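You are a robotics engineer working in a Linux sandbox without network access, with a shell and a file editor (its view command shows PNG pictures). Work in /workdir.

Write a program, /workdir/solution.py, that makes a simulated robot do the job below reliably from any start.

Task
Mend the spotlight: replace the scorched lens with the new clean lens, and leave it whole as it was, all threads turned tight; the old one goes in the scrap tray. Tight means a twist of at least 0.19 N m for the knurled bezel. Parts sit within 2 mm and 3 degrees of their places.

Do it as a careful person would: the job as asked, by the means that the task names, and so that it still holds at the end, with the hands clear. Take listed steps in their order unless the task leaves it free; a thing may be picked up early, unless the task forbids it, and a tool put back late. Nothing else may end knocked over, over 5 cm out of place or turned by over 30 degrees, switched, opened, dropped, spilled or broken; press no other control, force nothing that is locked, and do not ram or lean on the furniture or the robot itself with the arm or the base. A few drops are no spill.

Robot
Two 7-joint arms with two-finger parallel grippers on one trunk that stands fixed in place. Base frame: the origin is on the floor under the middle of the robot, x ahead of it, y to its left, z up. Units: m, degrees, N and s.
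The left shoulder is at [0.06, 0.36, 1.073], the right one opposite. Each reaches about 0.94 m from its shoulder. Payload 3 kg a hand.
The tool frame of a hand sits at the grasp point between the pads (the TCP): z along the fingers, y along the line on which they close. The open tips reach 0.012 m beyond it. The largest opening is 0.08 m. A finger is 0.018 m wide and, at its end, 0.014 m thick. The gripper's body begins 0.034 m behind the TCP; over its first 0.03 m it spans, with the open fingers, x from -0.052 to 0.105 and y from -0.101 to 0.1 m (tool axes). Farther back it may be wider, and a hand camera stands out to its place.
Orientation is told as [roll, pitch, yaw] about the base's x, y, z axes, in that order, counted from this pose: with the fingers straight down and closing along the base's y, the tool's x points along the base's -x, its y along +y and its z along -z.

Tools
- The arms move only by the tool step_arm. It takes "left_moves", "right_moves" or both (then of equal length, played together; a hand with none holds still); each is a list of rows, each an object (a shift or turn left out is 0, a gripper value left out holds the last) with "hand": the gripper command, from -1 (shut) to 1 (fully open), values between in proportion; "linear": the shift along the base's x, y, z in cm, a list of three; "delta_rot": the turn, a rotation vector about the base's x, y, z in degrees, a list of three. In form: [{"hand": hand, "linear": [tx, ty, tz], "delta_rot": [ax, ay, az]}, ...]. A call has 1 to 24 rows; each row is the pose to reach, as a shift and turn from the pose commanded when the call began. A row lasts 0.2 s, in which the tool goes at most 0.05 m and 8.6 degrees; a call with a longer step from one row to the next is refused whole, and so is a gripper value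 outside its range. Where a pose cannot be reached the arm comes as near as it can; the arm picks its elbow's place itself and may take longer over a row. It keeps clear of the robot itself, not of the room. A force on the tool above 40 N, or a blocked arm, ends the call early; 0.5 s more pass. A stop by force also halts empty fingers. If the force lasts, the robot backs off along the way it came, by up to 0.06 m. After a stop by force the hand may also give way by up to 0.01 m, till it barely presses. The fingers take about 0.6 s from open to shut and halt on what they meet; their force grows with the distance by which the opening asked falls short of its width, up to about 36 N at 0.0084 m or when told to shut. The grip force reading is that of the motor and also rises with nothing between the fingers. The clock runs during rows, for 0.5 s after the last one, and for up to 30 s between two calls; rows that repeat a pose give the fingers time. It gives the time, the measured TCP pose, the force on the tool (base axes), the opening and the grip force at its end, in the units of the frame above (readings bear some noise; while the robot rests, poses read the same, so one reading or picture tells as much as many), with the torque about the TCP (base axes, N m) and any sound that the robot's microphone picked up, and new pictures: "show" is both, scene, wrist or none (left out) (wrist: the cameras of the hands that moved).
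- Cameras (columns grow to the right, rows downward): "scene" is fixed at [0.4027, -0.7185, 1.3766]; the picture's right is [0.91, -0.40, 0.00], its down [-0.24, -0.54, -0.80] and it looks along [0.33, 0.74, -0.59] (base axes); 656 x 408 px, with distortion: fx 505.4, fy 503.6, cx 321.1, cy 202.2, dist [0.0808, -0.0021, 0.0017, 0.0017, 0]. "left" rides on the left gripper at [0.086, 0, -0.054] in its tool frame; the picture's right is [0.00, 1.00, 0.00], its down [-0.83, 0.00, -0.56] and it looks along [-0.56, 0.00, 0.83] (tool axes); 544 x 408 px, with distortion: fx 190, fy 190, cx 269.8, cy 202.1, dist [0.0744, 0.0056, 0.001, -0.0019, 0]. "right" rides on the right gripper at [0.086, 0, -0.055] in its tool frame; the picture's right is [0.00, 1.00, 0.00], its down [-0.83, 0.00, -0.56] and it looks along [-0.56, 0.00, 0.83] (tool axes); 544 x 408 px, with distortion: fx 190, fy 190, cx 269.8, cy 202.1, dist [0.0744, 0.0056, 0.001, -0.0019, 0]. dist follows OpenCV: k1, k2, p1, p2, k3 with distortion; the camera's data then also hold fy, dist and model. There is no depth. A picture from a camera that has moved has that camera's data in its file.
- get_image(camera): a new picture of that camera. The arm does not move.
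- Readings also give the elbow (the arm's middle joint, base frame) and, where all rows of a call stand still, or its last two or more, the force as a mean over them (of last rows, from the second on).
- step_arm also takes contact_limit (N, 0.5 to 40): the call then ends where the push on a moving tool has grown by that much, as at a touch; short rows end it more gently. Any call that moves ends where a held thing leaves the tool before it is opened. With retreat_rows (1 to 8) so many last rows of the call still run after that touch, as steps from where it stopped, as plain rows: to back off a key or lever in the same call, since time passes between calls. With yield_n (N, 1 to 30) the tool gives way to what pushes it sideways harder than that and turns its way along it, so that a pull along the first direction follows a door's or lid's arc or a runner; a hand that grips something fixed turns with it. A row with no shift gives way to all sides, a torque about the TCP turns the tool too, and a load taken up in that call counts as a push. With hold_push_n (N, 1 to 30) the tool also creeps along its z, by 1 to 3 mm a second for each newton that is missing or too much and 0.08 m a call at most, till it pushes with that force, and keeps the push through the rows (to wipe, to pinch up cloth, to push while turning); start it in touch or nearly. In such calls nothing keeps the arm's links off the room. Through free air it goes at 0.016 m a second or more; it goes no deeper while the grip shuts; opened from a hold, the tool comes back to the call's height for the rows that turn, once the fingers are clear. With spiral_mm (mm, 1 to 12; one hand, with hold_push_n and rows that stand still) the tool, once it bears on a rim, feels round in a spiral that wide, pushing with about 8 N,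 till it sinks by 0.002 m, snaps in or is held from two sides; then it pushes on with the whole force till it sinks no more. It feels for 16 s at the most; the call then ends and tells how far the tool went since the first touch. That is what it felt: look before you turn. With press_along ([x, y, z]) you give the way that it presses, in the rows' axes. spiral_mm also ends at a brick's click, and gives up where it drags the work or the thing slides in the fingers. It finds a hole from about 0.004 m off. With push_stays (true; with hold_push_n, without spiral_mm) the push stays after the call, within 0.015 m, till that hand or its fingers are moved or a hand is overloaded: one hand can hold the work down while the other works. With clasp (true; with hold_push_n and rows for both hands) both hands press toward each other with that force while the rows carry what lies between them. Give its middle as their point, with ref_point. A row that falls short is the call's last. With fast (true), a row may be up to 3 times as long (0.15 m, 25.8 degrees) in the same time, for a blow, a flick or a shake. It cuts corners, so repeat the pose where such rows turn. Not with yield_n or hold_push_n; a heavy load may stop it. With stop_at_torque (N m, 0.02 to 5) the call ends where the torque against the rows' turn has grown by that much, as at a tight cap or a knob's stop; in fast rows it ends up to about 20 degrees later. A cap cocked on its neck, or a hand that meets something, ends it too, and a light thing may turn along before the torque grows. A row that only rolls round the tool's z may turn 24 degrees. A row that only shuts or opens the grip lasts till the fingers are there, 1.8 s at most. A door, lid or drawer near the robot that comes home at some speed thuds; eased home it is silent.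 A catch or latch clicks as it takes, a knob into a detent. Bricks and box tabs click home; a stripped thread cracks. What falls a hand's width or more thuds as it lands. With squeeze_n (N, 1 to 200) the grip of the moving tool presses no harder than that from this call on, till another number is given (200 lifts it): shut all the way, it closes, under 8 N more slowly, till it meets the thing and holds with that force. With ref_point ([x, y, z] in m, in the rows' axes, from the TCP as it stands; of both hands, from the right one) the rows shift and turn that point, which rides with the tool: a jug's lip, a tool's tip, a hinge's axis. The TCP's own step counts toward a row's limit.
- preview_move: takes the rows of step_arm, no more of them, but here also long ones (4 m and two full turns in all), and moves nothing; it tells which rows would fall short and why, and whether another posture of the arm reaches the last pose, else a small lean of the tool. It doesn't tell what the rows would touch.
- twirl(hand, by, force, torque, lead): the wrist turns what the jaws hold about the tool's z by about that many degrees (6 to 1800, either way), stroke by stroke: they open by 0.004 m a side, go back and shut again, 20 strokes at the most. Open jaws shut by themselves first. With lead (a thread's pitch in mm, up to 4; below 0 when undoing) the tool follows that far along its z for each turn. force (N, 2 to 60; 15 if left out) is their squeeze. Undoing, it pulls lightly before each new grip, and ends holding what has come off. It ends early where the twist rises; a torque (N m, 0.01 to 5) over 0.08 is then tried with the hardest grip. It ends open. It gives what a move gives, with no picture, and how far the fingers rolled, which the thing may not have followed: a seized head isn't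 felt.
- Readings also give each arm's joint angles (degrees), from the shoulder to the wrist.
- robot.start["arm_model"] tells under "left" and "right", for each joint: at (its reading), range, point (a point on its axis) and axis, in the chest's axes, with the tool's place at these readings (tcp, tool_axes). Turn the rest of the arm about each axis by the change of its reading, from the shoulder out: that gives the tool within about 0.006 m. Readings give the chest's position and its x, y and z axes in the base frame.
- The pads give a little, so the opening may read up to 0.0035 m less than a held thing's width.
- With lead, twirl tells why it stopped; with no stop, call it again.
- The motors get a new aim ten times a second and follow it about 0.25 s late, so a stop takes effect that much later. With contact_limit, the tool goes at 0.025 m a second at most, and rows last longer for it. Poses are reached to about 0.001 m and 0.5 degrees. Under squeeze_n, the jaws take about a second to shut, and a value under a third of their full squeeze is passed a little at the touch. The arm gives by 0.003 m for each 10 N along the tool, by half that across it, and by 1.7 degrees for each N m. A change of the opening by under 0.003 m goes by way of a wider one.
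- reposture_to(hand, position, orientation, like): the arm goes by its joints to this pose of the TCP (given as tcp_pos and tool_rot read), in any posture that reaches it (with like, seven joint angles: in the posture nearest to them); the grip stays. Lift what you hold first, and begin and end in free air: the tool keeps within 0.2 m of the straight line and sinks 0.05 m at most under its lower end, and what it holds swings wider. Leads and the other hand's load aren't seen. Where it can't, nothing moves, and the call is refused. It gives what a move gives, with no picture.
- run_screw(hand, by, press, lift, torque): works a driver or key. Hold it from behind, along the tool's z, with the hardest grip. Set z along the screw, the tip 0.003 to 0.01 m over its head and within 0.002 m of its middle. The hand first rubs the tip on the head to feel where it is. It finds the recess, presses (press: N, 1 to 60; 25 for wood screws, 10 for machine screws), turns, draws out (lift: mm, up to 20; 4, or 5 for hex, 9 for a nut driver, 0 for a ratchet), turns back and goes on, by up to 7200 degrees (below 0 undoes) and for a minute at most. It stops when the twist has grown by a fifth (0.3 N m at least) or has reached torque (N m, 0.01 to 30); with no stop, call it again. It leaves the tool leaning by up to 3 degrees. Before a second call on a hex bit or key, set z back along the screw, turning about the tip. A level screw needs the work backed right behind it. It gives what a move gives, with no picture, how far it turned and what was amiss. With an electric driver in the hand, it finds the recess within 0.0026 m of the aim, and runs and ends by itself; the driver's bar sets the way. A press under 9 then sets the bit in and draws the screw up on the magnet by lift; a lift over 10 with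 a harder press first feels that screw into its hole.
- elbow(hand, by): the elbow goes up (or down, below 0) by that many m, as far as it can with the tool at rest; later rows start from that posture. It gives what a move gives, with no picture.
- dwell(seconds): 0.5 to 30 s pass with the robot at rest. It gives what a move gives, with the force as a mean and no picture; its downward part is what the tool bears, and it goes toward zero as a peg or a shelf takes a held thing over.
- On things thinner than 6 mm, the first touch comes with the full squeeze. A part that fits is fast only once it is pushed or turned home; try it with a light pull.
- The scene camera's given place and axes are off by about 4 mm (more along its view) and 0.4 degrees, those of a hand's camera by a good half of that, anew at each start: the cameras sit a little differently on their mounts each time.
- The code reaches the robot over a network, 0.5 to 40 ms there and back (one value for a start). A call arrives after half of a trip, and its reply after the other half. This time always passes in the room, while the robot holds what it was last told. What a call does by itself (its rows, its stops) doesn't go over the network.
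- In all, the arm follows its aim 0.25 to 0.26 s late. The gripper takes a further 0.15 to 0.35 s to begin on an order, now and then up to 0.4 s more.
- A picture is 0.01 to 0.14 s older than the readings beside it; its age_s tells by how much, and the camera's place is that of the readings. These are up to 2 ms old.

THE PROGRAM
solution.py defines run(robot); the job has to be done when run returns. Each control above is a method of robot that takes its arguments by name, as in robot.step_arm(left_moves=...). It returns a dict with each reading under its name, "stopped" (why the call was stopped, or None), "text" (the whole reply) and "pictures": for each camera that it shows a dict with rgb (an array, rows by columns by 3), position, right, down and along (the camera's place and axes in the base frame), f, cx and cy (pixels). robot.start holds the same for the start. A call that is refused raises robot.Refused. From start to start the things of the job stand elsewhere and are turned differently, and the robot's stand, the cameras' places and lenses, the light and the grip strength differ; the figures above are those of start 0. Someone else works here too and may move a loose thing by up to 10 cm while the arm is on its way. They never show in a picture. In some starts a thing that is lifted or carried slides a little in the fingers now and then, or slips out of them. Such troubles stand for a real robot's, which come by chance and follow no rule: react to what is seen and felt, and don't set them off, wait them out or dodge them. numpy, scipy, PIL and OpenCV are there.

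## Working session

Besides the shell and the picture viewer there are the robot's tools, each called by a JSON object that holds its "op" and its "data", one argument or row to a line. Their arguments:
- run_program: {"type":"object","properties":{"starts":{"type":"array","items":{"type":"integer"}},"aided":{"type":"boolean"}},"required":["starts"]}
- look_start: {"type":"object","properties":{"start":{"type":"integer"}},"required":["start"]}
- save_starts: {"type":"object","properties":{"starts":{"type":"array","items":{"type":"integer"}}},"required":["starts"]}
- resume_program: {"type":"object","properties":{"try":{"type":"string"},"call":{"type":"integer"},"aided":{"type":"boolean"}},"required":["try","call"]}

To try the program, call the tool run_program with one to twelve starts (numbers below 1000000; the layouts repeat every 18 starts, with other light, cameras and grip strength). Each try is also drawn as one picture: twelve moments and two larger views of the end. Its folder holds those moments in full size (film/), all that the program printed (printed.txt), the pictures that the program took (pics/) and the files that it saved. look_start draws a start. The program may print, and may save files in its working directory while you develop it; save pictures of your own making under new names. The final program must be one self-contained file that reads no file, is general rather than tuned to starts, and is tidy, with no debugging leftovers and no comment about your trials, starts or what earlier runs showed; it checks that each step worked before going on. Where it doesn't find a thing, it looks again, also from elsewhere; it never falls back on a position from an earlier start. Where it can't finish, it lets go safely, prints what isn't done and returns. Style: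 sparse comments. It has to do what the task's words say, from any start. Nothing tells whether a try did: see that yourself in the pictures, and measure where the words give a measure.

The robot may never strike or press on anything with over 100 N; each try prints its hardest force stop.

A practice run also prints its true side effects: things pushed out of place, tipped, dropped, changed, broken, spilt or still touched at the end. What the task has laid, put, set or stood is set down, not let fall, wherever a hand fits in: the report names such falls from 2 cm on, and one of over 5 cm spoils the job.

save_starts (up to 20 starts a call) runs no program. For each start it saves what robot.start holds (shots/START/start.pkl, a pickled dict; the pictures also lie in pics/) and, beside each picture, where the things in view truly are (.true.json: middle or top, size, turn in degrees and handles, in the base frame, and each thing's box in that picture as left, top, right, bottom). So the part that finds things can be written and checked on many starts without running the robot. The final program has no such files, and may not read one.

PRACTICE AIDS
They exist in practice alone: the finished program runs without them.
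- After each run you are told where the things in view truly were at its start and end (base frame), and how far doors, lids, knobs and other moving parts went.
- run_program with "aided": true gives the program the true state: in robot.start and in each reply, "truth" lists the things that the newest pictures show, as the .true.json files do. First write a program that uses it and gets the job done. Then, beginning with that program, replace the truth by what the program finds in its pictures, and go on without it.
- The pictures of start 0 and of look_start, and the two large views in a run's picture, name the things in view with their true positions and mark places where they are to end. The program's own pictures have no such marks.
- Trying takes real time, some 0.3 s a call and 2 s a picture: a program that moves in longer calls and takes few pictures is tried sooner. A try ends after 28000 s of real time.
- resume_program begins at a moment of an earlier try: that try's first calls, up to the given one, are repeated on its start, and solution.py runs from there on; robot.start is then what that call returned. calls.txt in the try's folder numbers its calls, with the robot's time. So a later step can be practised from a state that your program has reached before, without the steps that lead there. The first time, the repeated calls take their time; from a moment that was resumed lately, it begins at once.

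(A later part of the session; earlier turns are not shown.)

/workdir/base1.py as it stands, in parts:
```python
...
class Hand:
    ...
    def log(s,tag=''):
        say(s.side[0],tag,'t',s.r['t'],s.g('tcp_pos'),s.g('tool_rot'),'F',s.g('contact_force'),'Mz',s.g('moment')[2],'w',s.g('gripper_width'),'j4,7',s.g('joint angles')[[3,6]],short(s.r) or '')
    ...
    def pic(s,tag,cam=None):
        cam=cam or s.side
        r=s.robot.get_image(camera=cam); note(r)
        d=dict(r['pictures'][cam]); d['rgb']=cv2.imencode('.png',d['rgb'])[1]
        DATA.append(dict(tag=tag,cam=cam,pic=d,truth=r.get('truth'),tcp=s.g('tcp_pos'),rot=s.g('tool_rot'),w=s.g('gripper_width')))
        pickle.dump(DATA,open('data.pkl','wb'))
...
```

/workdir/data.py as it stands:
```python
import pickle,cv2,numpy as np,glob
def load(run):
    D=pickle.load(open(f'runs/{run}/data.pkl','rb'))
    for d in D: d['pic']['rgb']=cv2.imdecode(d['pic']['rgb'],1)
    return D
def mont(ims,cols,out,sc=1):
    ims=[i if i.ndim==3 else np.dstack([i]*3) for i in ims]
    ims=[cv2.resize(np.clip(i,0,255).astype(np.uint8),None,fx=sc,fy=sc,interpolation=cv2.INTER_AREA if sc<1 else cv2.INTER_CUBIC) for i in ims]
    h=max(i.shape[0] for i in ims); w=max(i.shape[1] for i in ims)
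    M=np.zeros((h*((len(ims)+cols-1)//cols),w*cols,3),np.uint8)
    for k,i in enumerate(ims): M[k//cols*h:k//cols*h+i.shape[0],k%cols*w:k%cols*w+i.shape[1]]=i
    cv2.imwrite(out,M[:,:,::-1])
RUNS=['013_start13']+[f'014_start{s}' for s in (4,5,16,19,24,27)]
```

View /workdir/tmp/a.png

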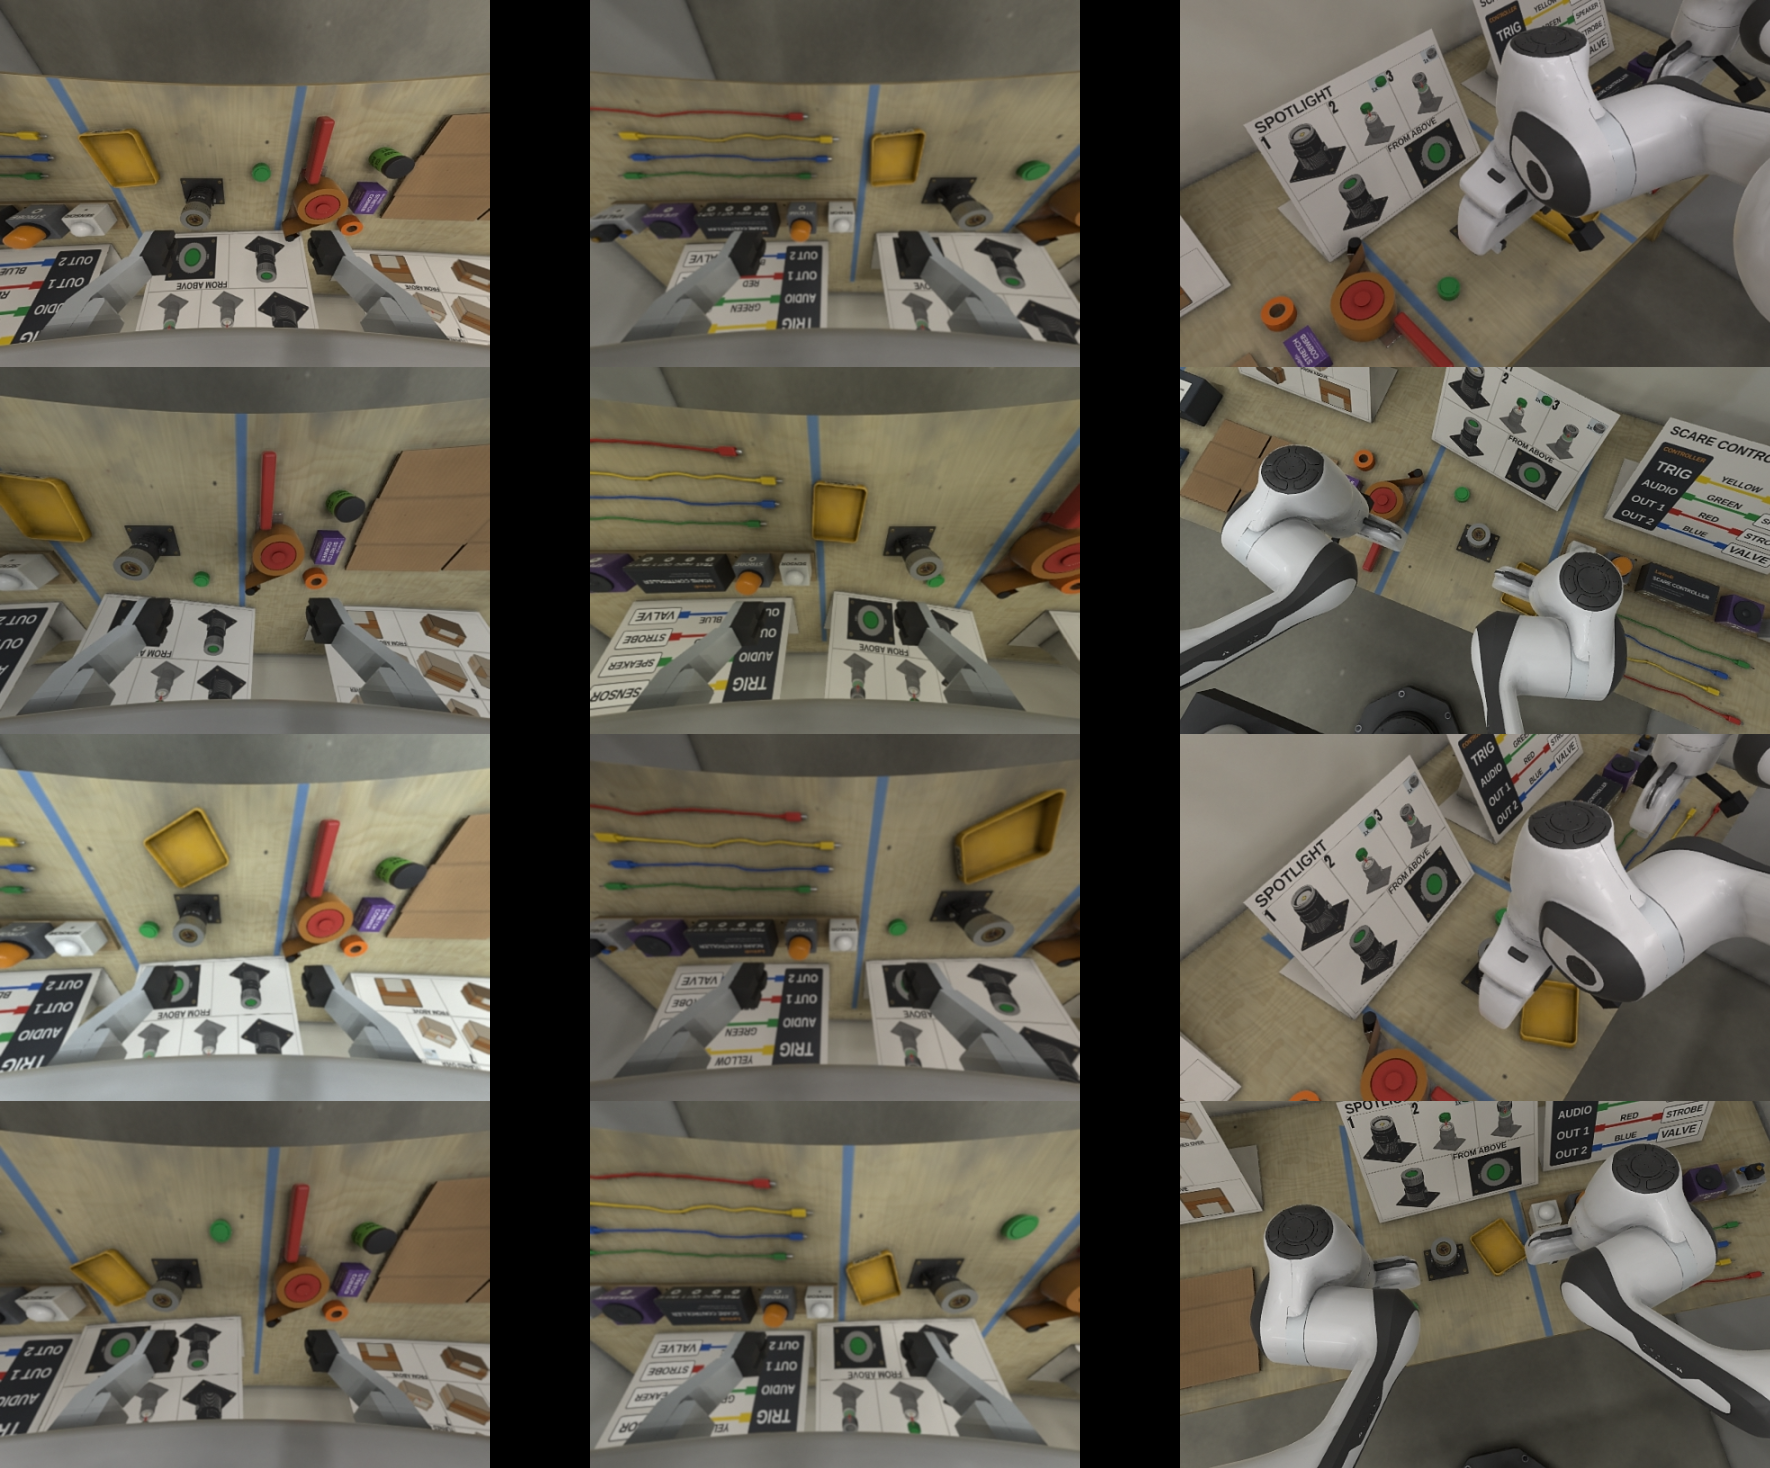

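```bash
cd /workdir && python - <<'E'
from data import *
D=load('014_start5')
idx=[3,4,8,10,11,12,13,16,17,18,19,27,28,29,36,37]
print([D[i]['tag'] for i in idx])
mont([D[i]['pic']['rgb'][90:370,92:452] for i in idx],4,'tmp/a.png',1.2)
E
```

```text
['spot', 'spot', 'lifted', 'low', 'laid', 'old', 'tray', 'low', 'laid', 'above', 'near', 'over seat', 'at seat', 'seated', 'at seat', 'end']
```

View /workdir/tmp/a.png

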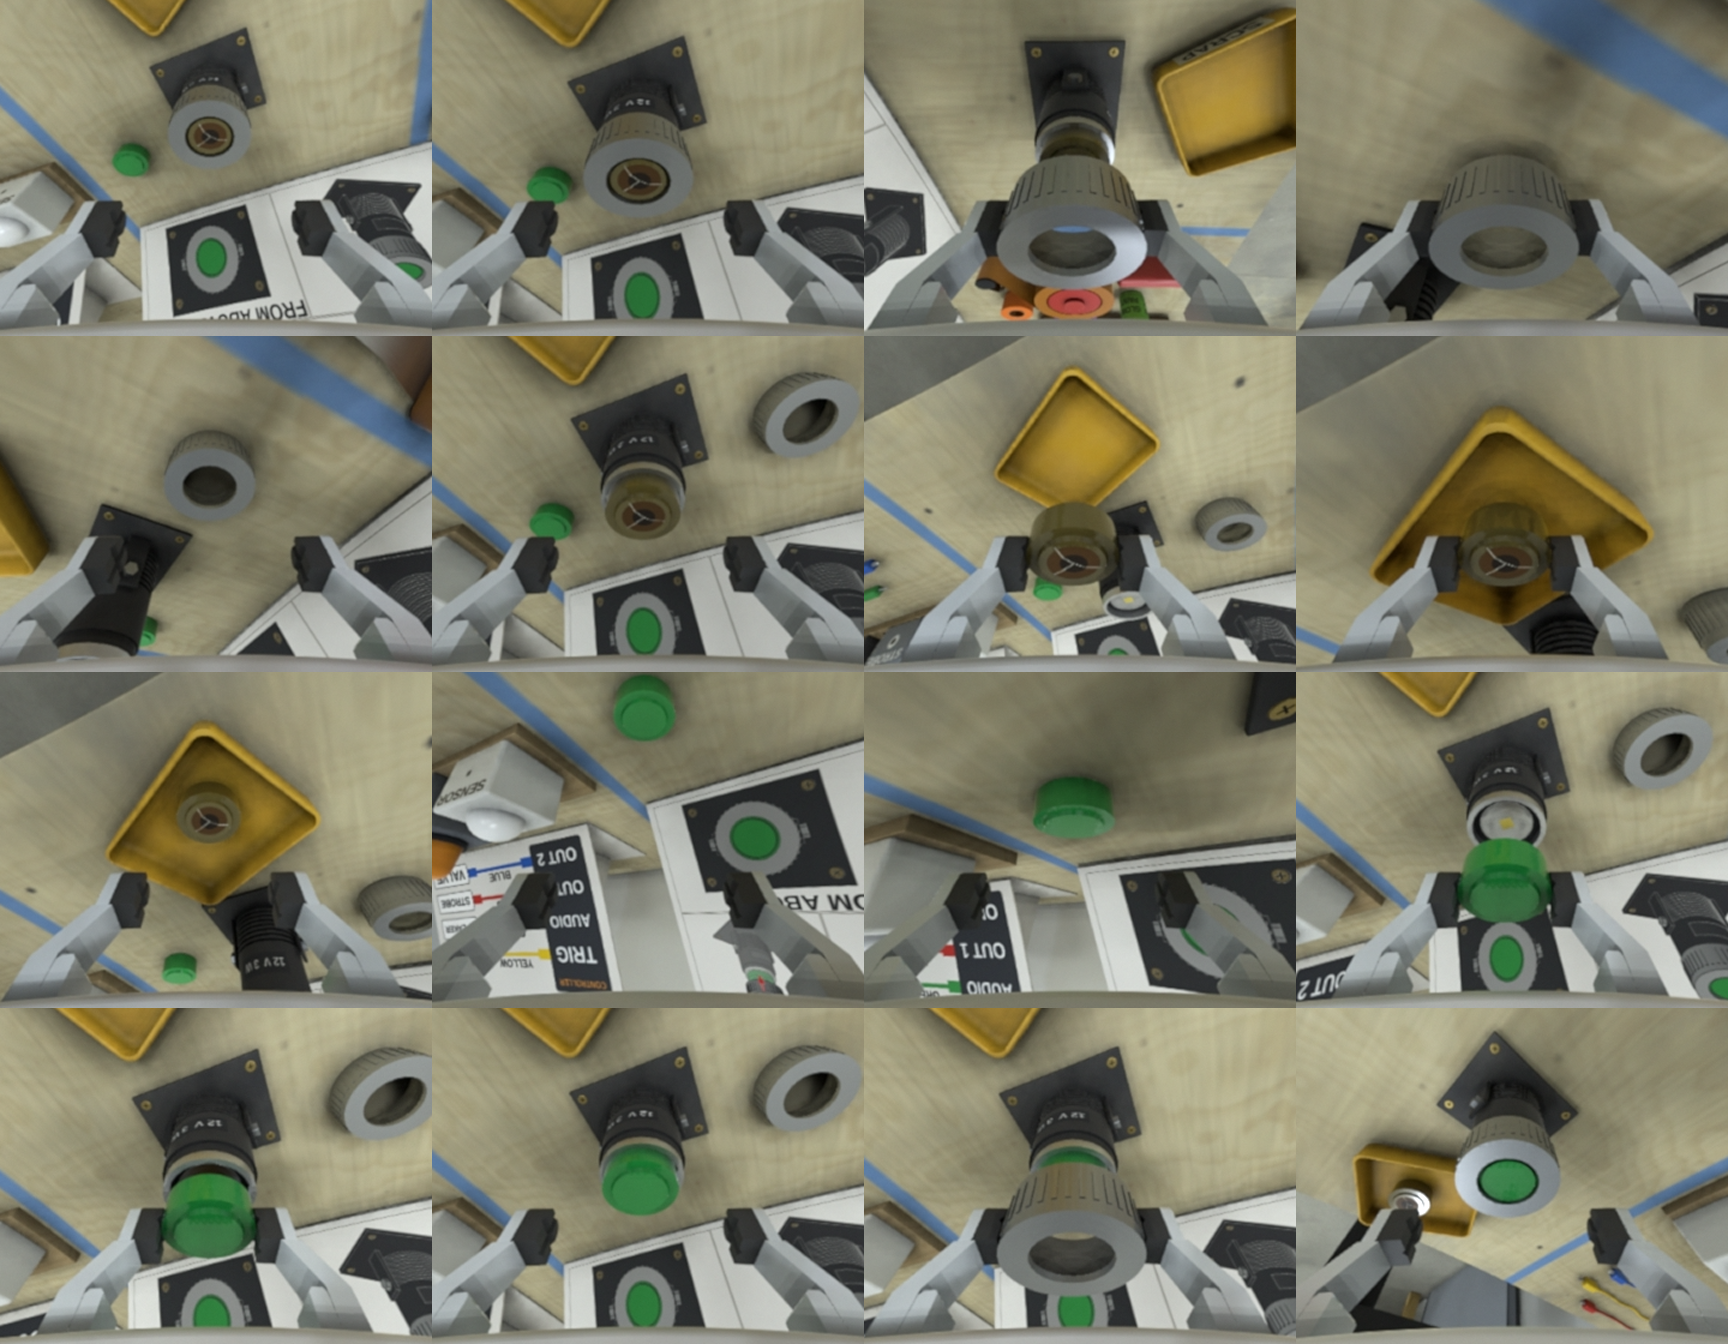

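```bash
cd /workdir && cat > vis0.py <<'E'
import numpy as np, cv2
from scipy import ndimage as ndi
class View:
    def __init__(s,pic):
        s.rgb=pic['rgb']; s.o=np.array(pic['position'],float); s.R=np.array([pic['right'],pic['down'],pic['along']],float)
        s.f=np.array([pic['f'],pic.get('fy',pic['f'])]); s.c=np.array([pic['cx'],pic['cy']]); s.k=np.array(pic.get('dist',[0]*5),float)
    def project(s,P):
        q=(P-s.o)@s.R.T; z=np.maximum(q[...,2],1e-3); x=q[...,0]/z; y=q[...,1]/z; r=x*x+y*y; k1,k2,p1,p2,k3=s.k
        g=1+r*(k1+r*(k2+r*k3))
        return np.stack([x*g+2*p1*x*y+p2*(r+2*x*x),y*g+p1*(r+2*y*y)+2*p2*x*y],-1)*s.f+s.c
def sample(img,uv):
    uv=np.clip(uv,-9,2000).astype(np.float32); sh=uv.shape[:-1]; uv=uv.reshape(-1,1,2) if uv.ndim!=3 else uv
    o=cv2.remap(img,uv,None,cv2.INTER_LINEAR,borderValue=(np.nan,)*4); return o.reshape(sh+img.shape[2:])
E
python - <<'E'
from data import *; from vis0 import *
np.set_printoptions(suppress=True,precision=2,linewidth=200)
t=np.linspace(0,2*np.pi,36,endpoint=False); C=np.c_[np.cos(t),np.sin(t),0*t]
S={}
for r in RUNS:
    D=load(r); W=[]
    for d in D:
        if d['cam']=='scene': continue
        v=View(d['pic']); L=np.log(cv2.GaussianBlur(v.rgb.astype(np.float32),(0,0),.8)+8)
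        F=np.dstack([L[...,0]-L[...,1],L[...,2]-L[...,1],L[...,1]])
        f=F[:250].reshape(-1,3); H,ea,eb=np.histogram2d(f[:,0],f[:,1],[60,60],[[-.1,.2],[-.45,-.15]])
        H=ndi.gaussian_filter(H,2); i,j=np.unravel_index(H.argmax(),H.shape); w=np.array([ea[i],eb[j]])+.0025
        m=np.abs(f[:,:2]-w).max(1)<.03; w=np.r_[w,np.median(f[m,2])]; W.append((d['cam'],w,m.mean()))
        T={x['name']:x for x in d['truth']}
        def add(n,P):
            uv=v.project(P); ok=(uv[:,1]<255)|(d['tag'] in('lifted','over','low','over seat','at seat'))&(uv[:,1]<335)&(abs(uv[:,0]-270)<30); x=sample(F,uv[ok])-w if ok.sum()>10 else None
            if x is not None and np.isfinite(x).all(): S.setdefault(n,[]).append(np.median(x,0))
        if 'knurled bezel' in T: add('bezel top',np.array(T['knurled bezel']['centre'])+[0,0,.0125]+.023*C)
        if 'clean lens' in T: add('clean',np.array(T['clean lens']['centre'])+[0,0,.005]+.017*C)
        if 'scorched lens' in T and d['tag'] not in('survey','spot'): add('old rim',np.array(T['scorched lens']['centre'])+[0,0,.005]+.018*C); add('old core',np.array(T['scorched lens']['centre'])+[0,0,.009]+.007*C)
        if 'scrap tray' in T: add('tray',np.array(T['scrap tray']['centre'])+[0,0,0]+.04*C)
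    for c in ('left','right'):
        w=np.array([x[1] for x in W if x[0]==c]); print(r,c,len(w),w.min(0),np.median(w,0),w.max(0),round(min(x[2] for x in W if x[0]==c),2))
for n,x in S.items(): print(n,len(x)); print(np.percentile(x,[0,5,25,50,75,95,100],axis=0).T)
E
```

```text
013_start13 left 28 [ 0.08 -0.25  4.75] [ 0.08 -0.24  4.88] [ 0.09 -0.23  5.04] 0.33
013_start13 right 1 [ 0.08 -0.25  4.78] [ 0.08 -0.25  4.78] [ 0.08 -0.25  4.78] 0.39
014_start4 left 7 [ 0.05 -0.23  4.58] [ 0.05 -0.22  4.76] [ 0.05 -0.22  4.85] 0.41
014_start4 right 27 [ 0.02 -0.3   4.68] [ 0.06 -0.29  4.84] [ 0.07 -0.15  5.02] 0.24
014_start5 left 36 [ 0.02 -0.21  4.83] [ 0.03 -0.2   5.03] [ 0.03 -0.19  5.18] 0.32
014_start5 right 1 [ 0.08 -0.25  4.69] [ 0.08 -0.25  4.69] [ 0.08 -0.25  4.69] 0.44
014_start16 left 28 [ 0.06 -0.23  4.66] [ 0.07 -0.22  4.84] [ 0.07 -0.21  4.97] 0.4
014_start16 right 1 [ 0.06 -0.23  4.86] [ 0.06 -0.23  4.86] [ 0.06 -0.23  4.86] 0.48
014_start19 left 1 [ 0.08 -0.25  4.84] [ 0.08 -0.25  4.84] [ 0.08 -0.25  4.84] 0.29
014_start19 right 29 [ 0.05 -0.26  4.59] [ 0.06 -0.24  4.78] [ 0.07 -0.23  5.02] 0.36
014_start24 left 1 [ 0.07 -0.21  4.87] [ 0.07 -0.21  4.87] [ 0.07 -0.21  4.87] 0.4
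014_start24 right 28 [ 0.07 -0.24  4.51] [ 0.08 -0.23  4.74] [ 0.08 -0.21  4.93] 0.44
014_start27 left 1 [ 0.1  -0.27  4.91] [ 0.1  -0.27  4.91] [ 0.1  -0.27  4.91] 0.38
014_start27 right 26 [ 0.08 -0.26  4.52] [ 0.08 -0.25  4.77] [ 0.09 -0.25  4.97] 0.15
bezel top 148
[[-0.08 -0.08 -0.07 -0.06 -0.06 -0.03  0.05]
 [ 0.03  0.15  0.17  0.18  0.2   0.25  0.26]
 [-0.82 -0.39 -0.31 -0.17 -0.06  0.31  0.57]]
clean 139
[[-1.19 -0.9  -0.83 -0.72 -0.49 -0.03 -0.01]
 [-0.56 -0.43 -0.39 -0.35 -0.2   0.07  0.23]
 [-0.6  -0.52 -0.42 -0.17 -0.05  0.17  0.69]]
tray 110
[[-0.06  0.07  0.16  0.18  0.18  0.2   0.23]
 [-0.85 -0.78 -0.73 -0.71 -0.58 -0.19  0.17]
 [-0.68 -0.54 -0.39 -0.27 -0.14  0.04  0.14]]
old rim 85
[[-0.07 -0.06  0.02  0.04  0.05  0.11  0.13]
 [-0.39 -0.33 -0.23 -0.15 -0.06  0.18  0.23]
 [-1.   -0.83 -0.7  -0.57 -0.45 -0.15  0.1 ]]
old core 85
[[-0.08 -0.05  0.07  0.15  0.18  0.19  0.21]
 [-0.29 -0.13 -0.1  -0.08  0.01  0.18  0.23]
 [-1.43 -1.14 -0.99 -0.93 -0.4  -0.18 -0.11]]
```

```bash
cd /workdir && cat >> vis0.py <<'E'
def tones(rgb):
    L=np.log(cv2.GaussianBlur(rgb.astype(np.float32),(0,0),.8)+8)
    return np.dstack([L[...,0]-L[...,1],L[...,2]-L[...,1],L[...,1]])
def wood(F):
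    f=F[:250].reshape(-1,3); H,ea,eb=np.histogram2d(f[:,0],f[:,1],[60,70],[[-.1,.2],[-.47,-.12]])
    i,j=np.unravel_index(ndi.gaussian_filter(H,2).argmax(),H.shape); w=np.array([ea[i],eb[j]])+.0025
    return np.r_[w,np.median(f[np.abs(f[:,:2]-w).max(1)<.03,2])]
E
python - <<'E'
from data import *; from vis0 import *
ims=[]
for r,idx in (('014_start4',[1,10]),('014_start27',[1,4]),('014_start16',[0,19]),('014_start19',[1,6])):
    D=load(r)
    for i in idx:
        d=D[i]; w=wood(tones([e for e in D if e['cam']==d['cam']][0]['pic']['rgb']))
        F=tones(d['pic']['rgb']); w[2]=wood(F)[2]; F=F-w; a,b,l=F.transpose(2,0,1)
        o=np.zeros(F.shape)
        o[(abs(a)<.035)&(abs(b)<.07)&(l>-.7)]=(200,170,120)
        o[(b>.11)&(b<.34)&(abs(a+.06)<.06)&(l>-.75)]=(200,200,200)
        o[(a<-.25)&(b<.0)]=(0,200,0)
        o[(a<-.2)&(b>.3)]=(0,0,255)
        o[(a>.08)&(a<.3)&(b<-.45)]=(255,255,0)
        o[(a>-.03)&(a<.25)&(b<-.08)&(b>-.45)&(l<-.3)]=(150,60,0)
        ims+=[d['pic']['rgb'][:350],o[:350]]
mont(ims,4,'tmp/a.png',.8)
E
```

```text
(no output)
```

View /workdir/tmp/a.png

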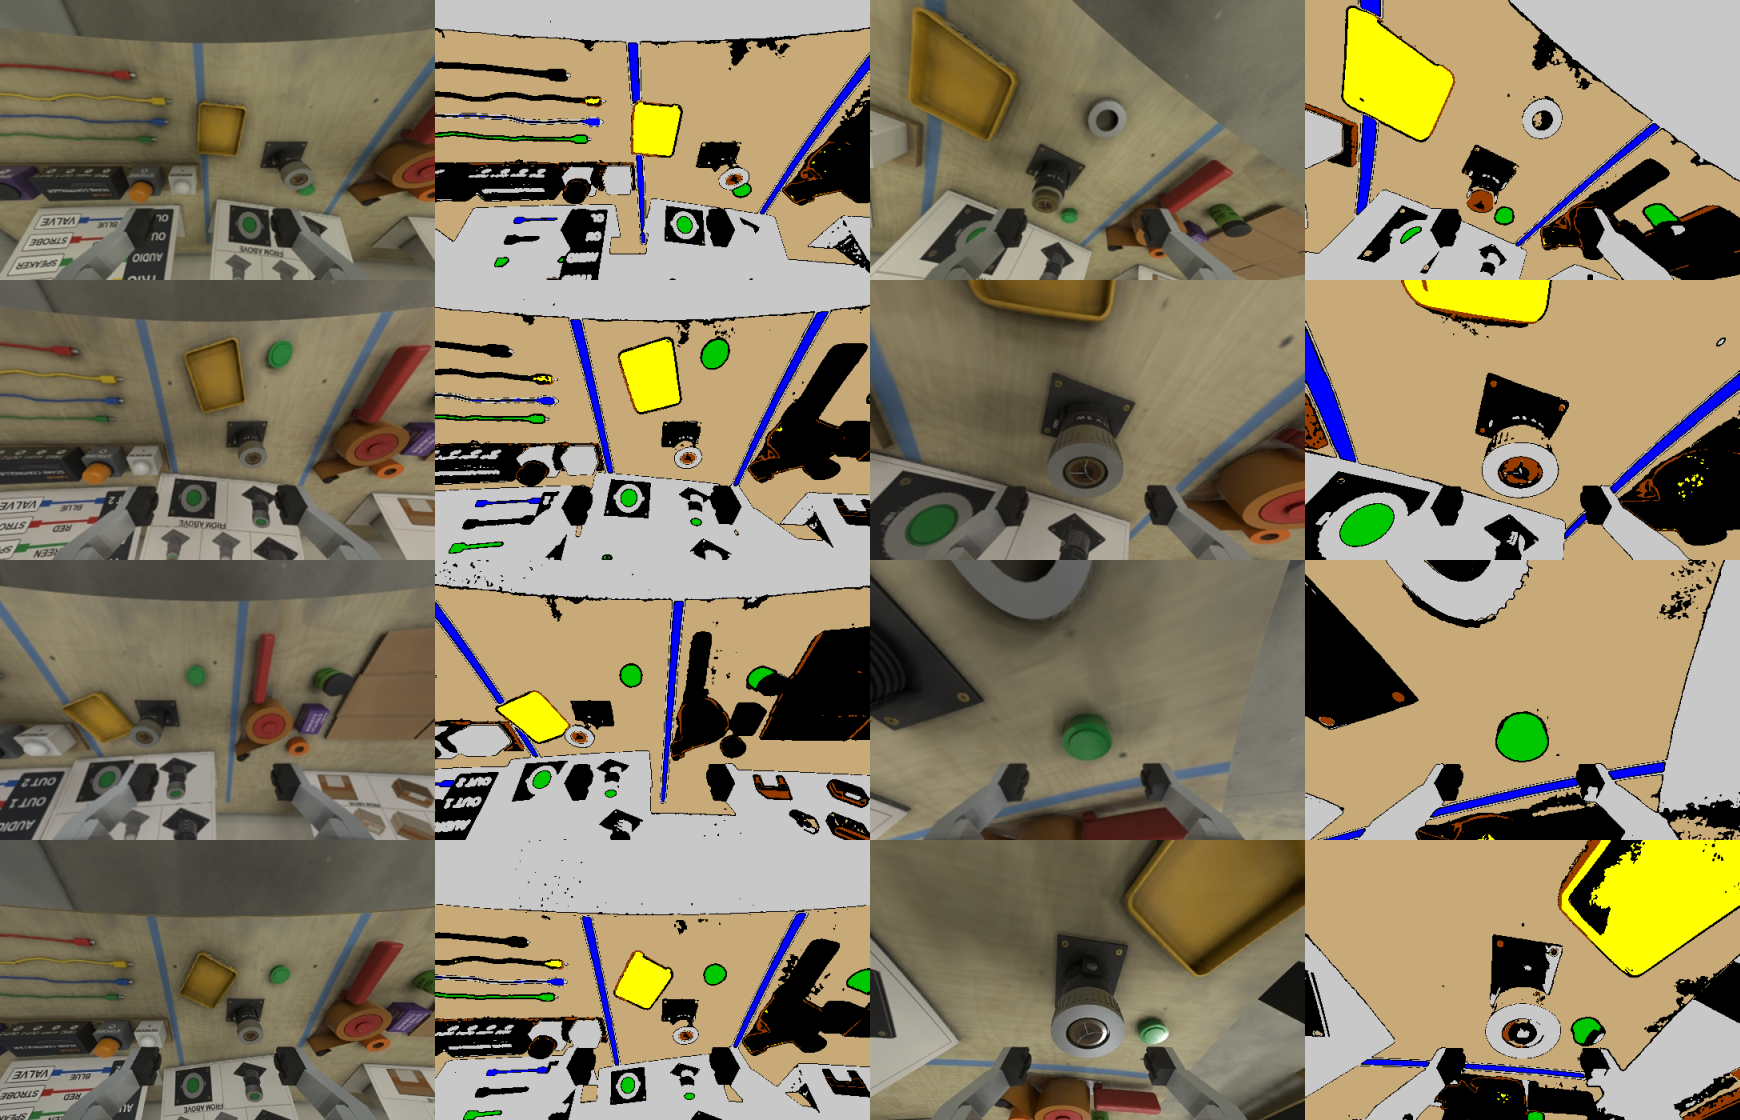

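```bash
cd /workdir && mkdir -p src && cat > src/a_head.py <<'E'
"""Mends the spotlight: bezel off, scorched lens into the tray, clean lens in, bezel on and tight."""
import itertools
from collections import namedtuple

import cv2
import numpy as np
from scipy import ndimage
from scipy.optimize import least_squares
from scipy.spatial.transform import Rotation

# Round parts: outer radius, height of the side, radius and rise of the circle on the top face,
# and how far above the middle the TCP grips.
Part = namedtuple("Part", "name radius height inner rise grip")
BEZEL = Part("bezel", 0.0295, 0.025, 0.016, 0.0, 0.004)
OLD = Part("scorched lens", 0.021, 0.0155, 0.015, 0.0025, 0.012)
NEW = Part("clean lens", 0.021, 0.0155, 0.015, 0.0025, 0.012)
TRAY = np.array([0.10, 0.12, 0.024])
TRAY_FLOOR = 0.004

# Heights on the spotlight, above the bench.
TOP, SEAT, RIM = 0.0974, 0.078, 0.0836
PITCH, THREAD = 0.002, 1080
TRANSIT = 0.135
TIPS = 0.0125

UP = np.array([0.0, 0.0, 1.0])
CELL = 0.0025
GRID = np.stack(np.meshgrid(np.arange(0.3, 1.15, CELL), np.arange(-0.55, 0.55, CELL), indexing="ij"), -1)


def at(p, z):
    return np.array([p[0], p[1], z], float)


def unit(v):
    return v / (np.linalg.norm(v, axis=-1, keepdims=True) + 1e-12)


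def apart(p, q):
    return float(np.hypot(p[0] - q[0], p[1] - q[1]))


def frame(rpy):
    return Rotation.from_euler("xyz", rpy, degrees=True).as_matrix() @ np.diag([-1.0, 1.0, -1.0])


def tilt(axis):
    return float(np.degrees(np.arccos(np.clip(axis[2], -1, 1))))


def rim(centre, axis, count):
    """Unit vectors round each axis, and the tangents that go with them."""
    u = unit(np.cross(axis, [0.13, 0.07, 0.0] + UP * (np.abs(axis[..., 2:]) < 0.8)))
    v = np.cross(axis, u)
    t = np.linspace(0, 2 * np.pi, count, endpoint=False)[:, None]
    u, v = u[..., None, :], v[..., None, :]
    return np.cos(t) * u + np.sin(t) * v, np.cos(t) * v - np.sin(t) * u

E
cat > src/b_view.py <<'E'

def tones(rgb):
    """Redness, blueness and brightness on a log scale."""
    log = np.log(cv2.GaussianBlur(rgb.astype(np.float32), (0, 0), 0.8) + 8)
    return np.dstack([log[..., 0] - log[..., 1], log[..., 2] - log[..., 1], log[..., 1]])


def wood_hue(rgb):
    hues = tones(rgb)[:250, :, :2].reshape(-1, 2)
    count, red, blue = np.histogram2d(*hues.T, [64, 72], [[-0.1, 0.22], [-0.48, -0.12]])
    i, j = np.unravel_index(ndimage.gaussian_filter(count, 2).argmax(), count.shape)
    return np.array([red[i], blue[j]]) + 0.0025


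class View:
    """A hand camera's picture, its colours sorted by how they differ from the bench's."""

    def __init__(self, picture, hue, tcp, axes, opening, load=None):
        self.given = np.array(picture["position"]), np.array([picture[k] for k in ("right", "down", "along")])
        self.focal = np.array([picture["f"], picture.get("fy", picture["f"])])
        self.middle = np.array([picture["cx"], picture["cy"]])
        self.dist = picture.get("dist", [0] * 5)
        self.tcp, self.axes = tcp, axes
        self.correct(np.zeros(6))

        tone = tones(picture["rgb"])
        red, blue, light = tone[..., 0] - hue[0], tone[..., 1] - hue[1], tone[..., 2]
        woody = (np.abs(red) < 0.035) & (np.abs(blue) < 0.075)
        light = light - np.median(light[woody] if woody.sum() > 500 else light)
        self.seen = ~self.hull([(x, y, z) for x in (-0.06, 0.024) for y in (-0.1, 0.1) for z in (-0.036, -0.05)])
        for side in (-1, 1):
            self.seen &= ~self.hull([(x, side * (opening / 2 + y), z) for x in (-0.0105, 0.0105)
                                     for y, z in ((-0.001, 0.013), (0.015, 0.013), (-0.001, -0.006), (0.03, -0.02),
                                                  (0.012, -0.04), (0.04, -0.04))])
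        open_view = self.seen.copy()
        if load:
            ring = rim(None, UP, 16)[0] * (load.radius + 0.003)
            open_view &= ~self.hull([p + UP * (load.grip + s * (load.height / 2 + 0.004)) for p in ring for s in (-1, 1)])
        masks = {
            "bare": woody & (light > -0.75) | (red < -0.15) & (blue > 0.33),
            "tray": (red > 0.07) & (red < 0.33) & (blue < -0.42),
            BEZEL: (blue > 0.1) & (blue < 0.34) & (np.abs(red + 0.06) < 0.07) & (light > -0.85),
            NEW: (red < -0.22) & (blue < 0.05),
            OLD: (red > -0.04) & (red < 0.25) & (blue < -0.04) & (blue > -0.42) & (light < -0.3) & (light > -1.5),
            "dark": (light < -0.6) & (blue > 0.1),
            "seen": True,
        }
        self.masks = {key: (mask & open_view).astype(np.float32) for key, mask in masks.items()}
        self.slope = [cv2.Sobel(tone * np.float32([2, 2, 1]), cv2.CV_32F, 1 - k, k, scale=1 / 8) * self.seen[..., None]
                      for k in (0, 1)]

    def correct(self, error):
        place, axes = self.given
        self.place = place + error[:3] @ axes
        self.turn = Rotation.from_rotvec(error[3:]).as_matrix() @ axes

    def project(self, points):
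        q = (points - self.place) @ self.turn.T
        depth = np.maximum(q[..., 2], 1e-3)
        x, y = q[..., 0] / depth, q[..., 1] / depth
        k1, k2, p1, p2, k3 = self.dist
        r = x * x + y * y
        gain = 1 + r * (k1 + r * (k2 + r * k3))
        bent = np.stack([x * gain + 2 * p1 * x * y + p2 * (r + 2 * x * x),
                         y * gain + p1 * (r + 2 * y * y) + 2 * p2 * x * y], -1)
        return np.clip(bent * self.focal + self.middle, -5000, 5000)

    def hull(self, tool_points):
        pixels = self.project(self.tcp + np.array(tool_points) @ self.axes.T).round().astype(np.int32)
        mask = np.zeros(self.shape, np.uint8)
        return cv2.fillConvexPoly(mask, cv2.convexHull(pixels), 1) > 0
E
cat > t1.py <<'E'
from data import *
src=open('src/a_head.py').read()+open('src/b_view.py').read().replace("self.tcp, self.axes = tcp, axes","self.tcp, self.axes = tcp, axes; self.shape=picture['rgb'].shape[:2]")
exec(src)
D=load('014_start5'); hue=wood_hue(D[0]['pic']['rgb']); ims=[]
for i in (4,10,13,16,27,17):
    d=D[i]; v=View(d['pic'],hue,d['tcp'],frame(d['rot']),float(d['w']),{10:BEZEL,13:OLD,16:OLD,27:NEW}.get(i))
    im=d['pic']['rgb'].copy(); m=v.masks['seen']>0; im[m&~ndimage.binary_erosion(m,border_value=1)]=(255,0,0); ims.append(im[180:])
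mont(ims,3,'tmp/a.png',1)
E
python t1.py
```

```text
(no output)
```

View /workdir/tmp/a.png

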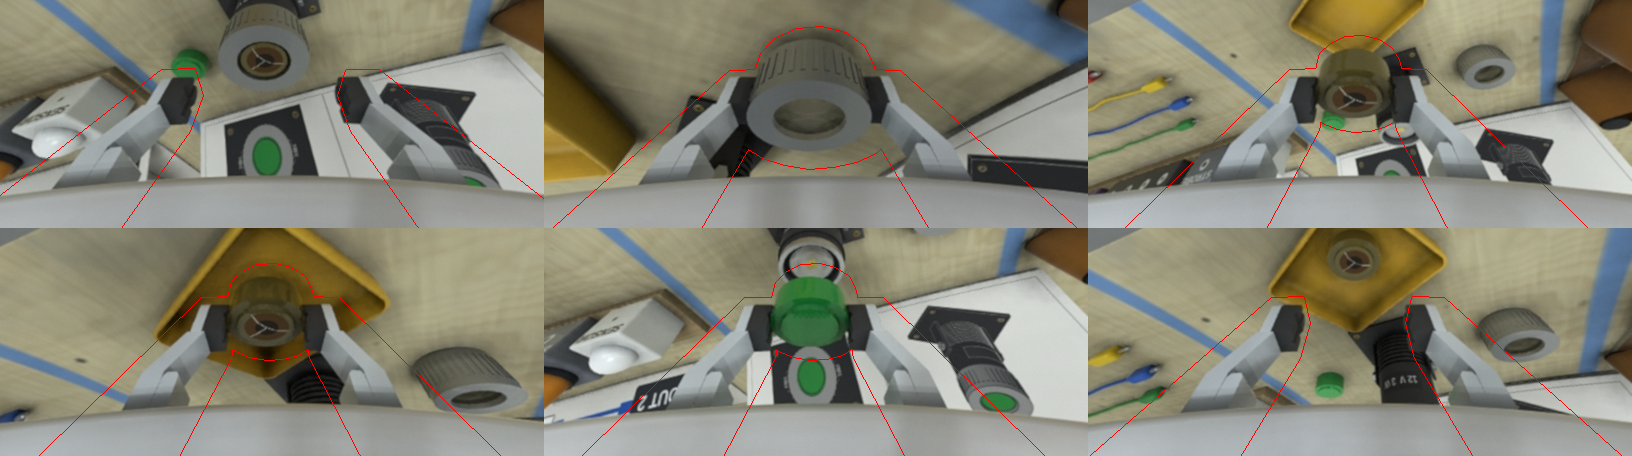

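```bash
cd /workdir && cat > src/b_view.py <<'E'

def tones(rgb):
    """Redness, blueness and brightness on a log scale."""
    log = np.log(cv2.GaussianBlur(rgb.astype(np.float32), (0, 0), 0.8) + 8)
    return np.dstack([log[..., 0] - log[..., 1], log[..., 2] - log[..., 1], log[..., 1]])


def wood_hue(rgb):
    hues = tones(rgb)[:250, :, :2].reshape(-1, 2)
    count, red, blue = np.histogram2d(*hues.T, [64, 72], [[-0.1, 0.22], [-0.48, -0.12]])
    i, j = np.unravel_index(ndimage.gaussian_filter(count, 2).argmax(), count.shape)
    return np.array([red[i], blue[j]]) + 0.0025


def sample(image, pixels):
    flat = pixels.reshape(-1, pixels.shape[-2], 2).astype(np.float32)
    return cv2.remap(image, flat, None, cv2.INTER_LINEAR).reshape(pixels.shape[:-1] + image.shape[2:])


class View:
    """A hand camera's picture, its colours sorted by how they differ from the bench's."""

    def __init__(self, picture, hue, tcp, axes, opening, load=None):
        self.given = np.array(picture["position"]), np.array([picture[k] for k in ("right", "down", "along")])
        self.focal = np.array([picture["f"], picture.get("fy", picture["f"])])
        self.middle = np.array([picture["cx"], picture["cy"]])
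        self.dist = picture.get("dist", [0] * 5)
        self.shape = picture["rgb"].shape[:2]
        self.tcp, self.axes = tcp, axes
        self.correct(np.zeros(6))

        clear = np.ones(self.shape, bool)
        clear[int(0.85 * self.shape[0]):] = False
        finger = ((0.0, 0.011), (0.015, 0.011), (0.0, -0.006), (0.035, -0.02), (0.012, -0.04), (0.05, -0.04))
        for side in (-1, 1):
            clear &= ~self.hull([(x, side * (opening / 2 + y), z) for x in (-0.01, 0.01) for y, z in finger])
        self.clear = clear.astype(np.float32)
        if load:
            ring = rim(UP, 16)[0] * (load.radius + 0.003) + UP * load.grip
            clear &= ~self.hull(np.vstack([ring + UP * s * (load.height / 2 + 0.004) for s in (-1, 1)]))

        tone = tones(picture["rgb"])
        red, blue, light = tone[..., 0] - hue[0], tone[..., 1] - hue[1], tone[..., 2]
        woody = (np.abs(red) < 0.035) & (np.abs(blue) < 0.075)
        light = light - np.median(light[woody] if woody.sum() > 500 else light)
        masks = {
            "seen": True,
            "bare": woody & (light > -0.75) | (red < -0.15) & (blue > 0.33),
            "dark": (light < -0.5) & (blue > 0.1),
            "tray": (red > 0.07) & (red < 0.33) & (blue < -0.42),
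            BEZEL: (blue > 0.1) & (blue < 0.34) & (np.abs(red + 0.06) < 0.07) & (light > -0.85),
            NEW: (red < -0.22) & (blue < 0.05),
            OLD: (red > -0.04) & (red < 0.25) & (blue < -0.04) & (blue > -0.42) & (light < -0.3) & (light > -1.5),
        }
        self.masks = {key: (mask & clear).astype(np.float32) for key, mask in masks.items()}
        self.slopes = [cv2.Sobel(tone * np.float32([2, 2, 1]), cv2.CV_32F, 1 - k, k, scale=1 / 8) for k in (0, 1)]

    def correct(self, error):
        place, axes = self.given
        self.place = place + error[:3] @ axes
        self.turn = Rotation.from_rotvec(error[3:]).as_matrix() @ axes

    def project(self, points):
        q = (points - self.place) @ self.turn.T
        depth = np.maximum(q[..., 2], 1e-3)
        x, y = q[..., 0] / depth, q[..., 1] / depth
        k1, k2, p1, p2, k3 = self.dist
        r = x * x + y * y
        gain = 1 + r * (k1 + r * (k2 + r * k3))
        bent = np.stack([x * gain + 2 * p1 * x * y + p2 * (r + 2 * x * x),
                         y * gain + p1 * (r + 2 * y * y) + 2 * p2 * x * y], -1)
        return np.clip(bent * self.focal + self.middle, -5000, 5000)

    def hull(self, tool_points):
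        pixels = self.project(self.tcp + np.array(tool_points) @ self.axes.T).round().astype(np.int32)
        return cv2.fillConvexPoly(np.zeros(self.shape, np.uint8), cv2.convexHull(pixels), 1) > 0

    def plan_view(self, z, *keys):
        """The masks as they would look from above if all they show lay at height z."""
        pixels = self.project(np.dstack([GRID, np.full(GRID.shape[:2], z)]))
        return [sample(self.masks[key], pixels) for key in keys]

    def outline(self, part, centres, axes):
        """How well the edges in the picture follow the part's circles, for each of the poses."""
        out, along = rim(axes, 40)
        axes = axes[:, None]
        sight = self.place - centres[:, None]
        total = weight = 0
        circles = ((part.radius, part.height / 2, 1), (part.radius, -part.height / 2, -1),
                   (part.inner, part.height / 2 + part.rise, 1))
        for k, (radius, height, face) in enumerate(circles):
            offsets = radius * out + height * axes
            shown = (face * axes * (sight - offsets)).sum(-1) > 0
            if k < 2:
                shown |= (out * (sight - offsets)).sum(-1) > 0
            pixels = self.project(centres[:, None] + offsets)
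            way = unit(self.project(centres[:, None] + offsets + 1e-4 * along) - pixels)
            gx, gy = (sample(slope, pixels) for slope in self.slopes)
            across = np.linalg.norm(gx * way[..., 1:] - gy * way[..., :1], axis=-1)
            lengthwise = np.linalg.norm(gx * way[..., :1] + gy * way[..., 1:], axis=-1)
            shown = shown * sample(self.clear, pixels)
            total = total + (shown * (across - lengthwise) / (across + lengthwise + 0.06)).sum(-1)
            weight = weight + shown.sum(-1)
        return total / np.maximum(weight, 70)

E
cat > src/c_find.py <<'E'

Pose = namedtuple("Pose", "centre axis score")


def fit(views, part, centre, axis, shifts, leans=(), steps=9):
    """Best pose within the given shifts of the centre and changes of the axis, by ever finer grids."""
    moves = np.array([np.r_[s, 0, 0, 0] for s in shifts] + [np.r_[0, 0, 0, s] for s in leans])
    best = np.r_[centre, axis]
    for _ in range(7):
        poses = best + np.array(list(itertools.product(np.linspace(-1, 1, steps), repeat=len(moves)))) @ moves
        poses[:, 3:] = unit(poses[:, 3:])
        scores = np.mean([view.outline(part, poses[:, :3], poses[:, 3:]) for view in views], 0)
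        best = poses[scores.argmax()]
        moves = moves * min(0.6, 2.4 / (steps - 1))
        steps = 5 if len(moves) < 4 else 3
    return Pose(best[:3], best[3:], float(scores.max()))


def level(span):
    return np.eye(3)[:2] * span


def disc(inner, outer):
    r = np.hypot(*np.mgrid[-20:21, -20:21]) * CELL
    kernel = ((r >= inner) & (r <= outer)).astype(np.float32)
    return kernel / kernel.sum()


def spread(image, kernel):
    return cv2.filter2D(image, -1, kernel, borderType=cv2.BORDER_CONSTANT)


def likeness(view, part, z):
    """For each cell of the grid, how much its colours look like the part with its top face at height z."""
    if part is BEZEL:
        own, bare = view.plan_view(z, part, "bare")
        ring = disc(0.018, 0.027)
        return spread(own, ring - 0.5 * disc(0, 0.013) - 0.5 * disc(0.033, 0.04)) - spread(bare, ring)
    own, bare = view.plan_view(z - part.height / 2, part, "bare")
    return spread(own, disc(0, 0.019) - disc(0.029, 0.037)) - spread(bare * (1 - own), disc(0, 0.017))


def peaks(scores, least, count):
    cells = np.argwhere((scores == ndimage.maximum_filter(scores, 13)) & (scores > least))
    return [(GRID[tuple(c)], scores[tuple(c)]) for c in sorted(cells, key=lambda c: -scores[tuple(c)])[:count]]


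def find_spotlight(views):
    """The bezel's grey ring, in the same place in all views and with a dark foot below it."""
    found = []
    for z in np.arange(0.74, 0.95, 0.006):
        ring = np.mean([likeness(view, BEZEL, z) for view in views], 0)
        foot = np.mean([np.subtract(*view.plan_view(z - TOP, "dark", "bare")) for view in views], 0)
        found += [(score, at(p, z)) for p, score in peaks(ring + 0.5 * spread(foot, disc(0, 0.04)), 0.5, 1)]
    if not found:
        return None
    top = max(found, key=lambda f: f[0])[1]
    pose = fit(views, BEZEL, top - UP * BEZEL.height / 2, UP, np.eye(3) * 0.006, steps=7)
    return pose, max(found, key=lambda f: f[0])[0]


def find_tray(views, bench):
    """Middle and turn of the yellow rectangle."""
    evidence = np.mean([np.subtract(*view.plan_view(bench + TRAY[2] / 2, "tray", "bare")) for view in views], 0)
    x, y = np.mgrid[-40:41, -40:41] * CELL
    best = (0, None, 0)
    for turn in np.radians(np.arange(0, 180, 5)):
        beyond = np.maximum(np.abs(x * np.cos(turn) + y * np.sin(turn)) - TRAY[0] / 2,
                            np.abs(y * np.cos(turn) - x * np.sin(turn)) - TRAY[1] / 2)
        inside, band = beyond < 0, (beyond > 0.003) & (beyond < 0.018)
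        scores = spread(evidence, np.float32(inside / inside.sum() - 0.6 * band / band.sum()))
        if scores.max() > best[0]:
            best = scores.max(), GRID[np.unravel_index(scores.argmax(), scores.shape)], turn
    return best
E
sed -i 's/def rim(centre, axis, count)/def rim(axis, count)/' src/a_head.py
cat > tl.py <<'E'
from data import *
import time,json
np.set_printoptions(suppress=True,precision=1,linewidth=200)
exec(''.join(open(f'src/{n}.py').read() for n in ('a_head','b_view','c_find')))
PART={'knurled bezel':BEZEL,'scorched lens':OLD,'clean lens':NEW}
def views(r):
    D=load(r); hue={}
    for d in D:
        if d['cam']=='scene': continue
        hue.setdefault(d['cam'],wood_hue(d['pic']['rgb']))
        d['T']={x['name']:x for x in d['truth'] or []}; d['held']=None
        for n,p in PART.items():
            if n in d['T'] and np.linalg.norm(np.array(d['T'][n]['centre'])-d['tcp'])<.016 and d['w']<.06 and (d['held'] is None): d['held']=n
        d['v']=View(d['pic'],hue[d['cam']],d['tcp'],frame(d['rot']),float(d['w']),PART.get(d['held']))
    return [d for d in D if 'v' in d]
E
cat > t2.py <<'E'
from tl import *
for r in RUNS:
    D=views(r); V=[d['v'] for d in D[:2]]; T={**D[0]['T'],**D[1]['T']}
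    t=time.time(); p,s=find_spotlight(V); t1=time.time()
    print(r,'spot',1000*(p.centre-T['knurled bezel']['centre']),round(p.score,2),round(s,2),round(t1-t,1),end=' ')
    s,c,a=find_tray(V,.74); print('tray',round(s,2),1000*(c-T['scrap tray']['centre'][:2]),round((np.degrees(a)-T['scrap tray']['yaw'])%180),round(time.time()-t1,1),end=' ')
    m=np.mean([likeness(v,NEW,.7555) for v in V],0)
    print('lens',[(1000*(p-T['clean lens']['centre'][:2]),round(float(s),2)) for p,s in peaks(m,.1,3)])
E
python t2.py
```

```text
013_start13 spot [ 0.3 -1.1 -1.8] 0.55 1.37 2.5 tray 1.4 [ 4.5 -2. ] 174 0.3 lens [(array([ 1., -0.]), 0.98), (array([-36.5, 245. ]), 0.49), (array([  11. , -487.5]), 0.36)]
014_start4 spot [ 0.2 -2.7  0.7] 0.56 1.37 2.4 tray 1.33 [6.5 1. ] 6 0.3 lens [(array([ 4.5, -0.5]), 0.9), (array([-213. ,  289.5]), 0.38), (array([ 159.5, -153. ]), 0.36)]
014_start5 spot [-3.2  0.5  3.7] 0.51 1.34 2.4 tray 1.3 [ 4.5 -2.5] 178 0.2 lens [(array([ 3.5, -0. ]), 0.95), (array([-149. ,  502.5]), 0.48), (array([321., 255.]), 0.32)]
014_start16 spot [-0.1  1.1 -1. ] 0.57 1.42 2.2 tray 1.3 [4.5 1. ] 2 0.2 lens [(array([2.5, 3. ]), 0.99), (array([ 457.5, -112. ]), 0.49), (array([  7.5, 275.5]), 0.44)]
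014_start19 spot [ 1.7  0.3 -1.2] 0.58 0.56 2.1 tray 1.21 [ 7.5 -1.5] 179 0.2 lens [(array([1.5, 1. ]), 1.0), (array([ 19., 311.]), 0.58), (array([  66.5, -414. ]), 0.19)]
014_start24 spot [ 3.5  3.8 -0.2] 0.58 1.41 2.1 tray 1.38 [3.5 2. ] 2 0.2 lens [(array([5., 1.]), 0.99), (array([-67.5, 508.5]), 0.39), (array([340. ,  53.5]), 0.35)]
014_start27 spot [-2.2 -0.7 -0.7] 0.55 1.37 2.0 tray 1.14 [2.5 1. ] 176 0.2 lens [(array([-0.5, -3.5]), 1.0), (array([-0.5, -1. ]), 1.0), (array([ 454.5, -291. ]), 0.37)]
```

```bash
cd /workdir && cat > t3.py <<'E'
from tl import *
D=views('014_start19'); ims=[]
for d in D[:2]:
    v=d['v']; c=np.array(d['T']['knurled bezel']['centre']); u=v.project(c).astype(int); sl=np.s_[u[1]-60:u[1]+40,u[0]-50:u[0]+50]
    ims+=[d['pic']['rgb'][sl],255*np.dstack([v.masks[BEZEL],v.masks['bare'],v.masks['dark']])[sl]]
    for z in (.83,.836,.842): 
        l=likeness(v,BEZEL,z); print(z,[(1000*(p-c[:2]),round(float(s),2)) for p,s in peaks(l,.1,3)])
mont(ims,4,'tmp/a.png',3)
E
python t3.py
```

```text
0.83 []
0.836 []
0.842 []
0.83 [(array([ 7.5, -0. ]), 0.92), (array([127.5, 422.5]), 0.53), (array([ 192.5, -147.5]), 0.52)]
0.836 [(array([ 2.5, -0. ]), 0.95), (array([120. , 412.5]), 0.54), (array([ 182.5, -145. ]), 0.52)]
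0.842 [(array([-5. , -2.5]), 0.97), (array([110., 400.]), 0.55), (array([ 172.5, -145. ]), 0.53)]
```

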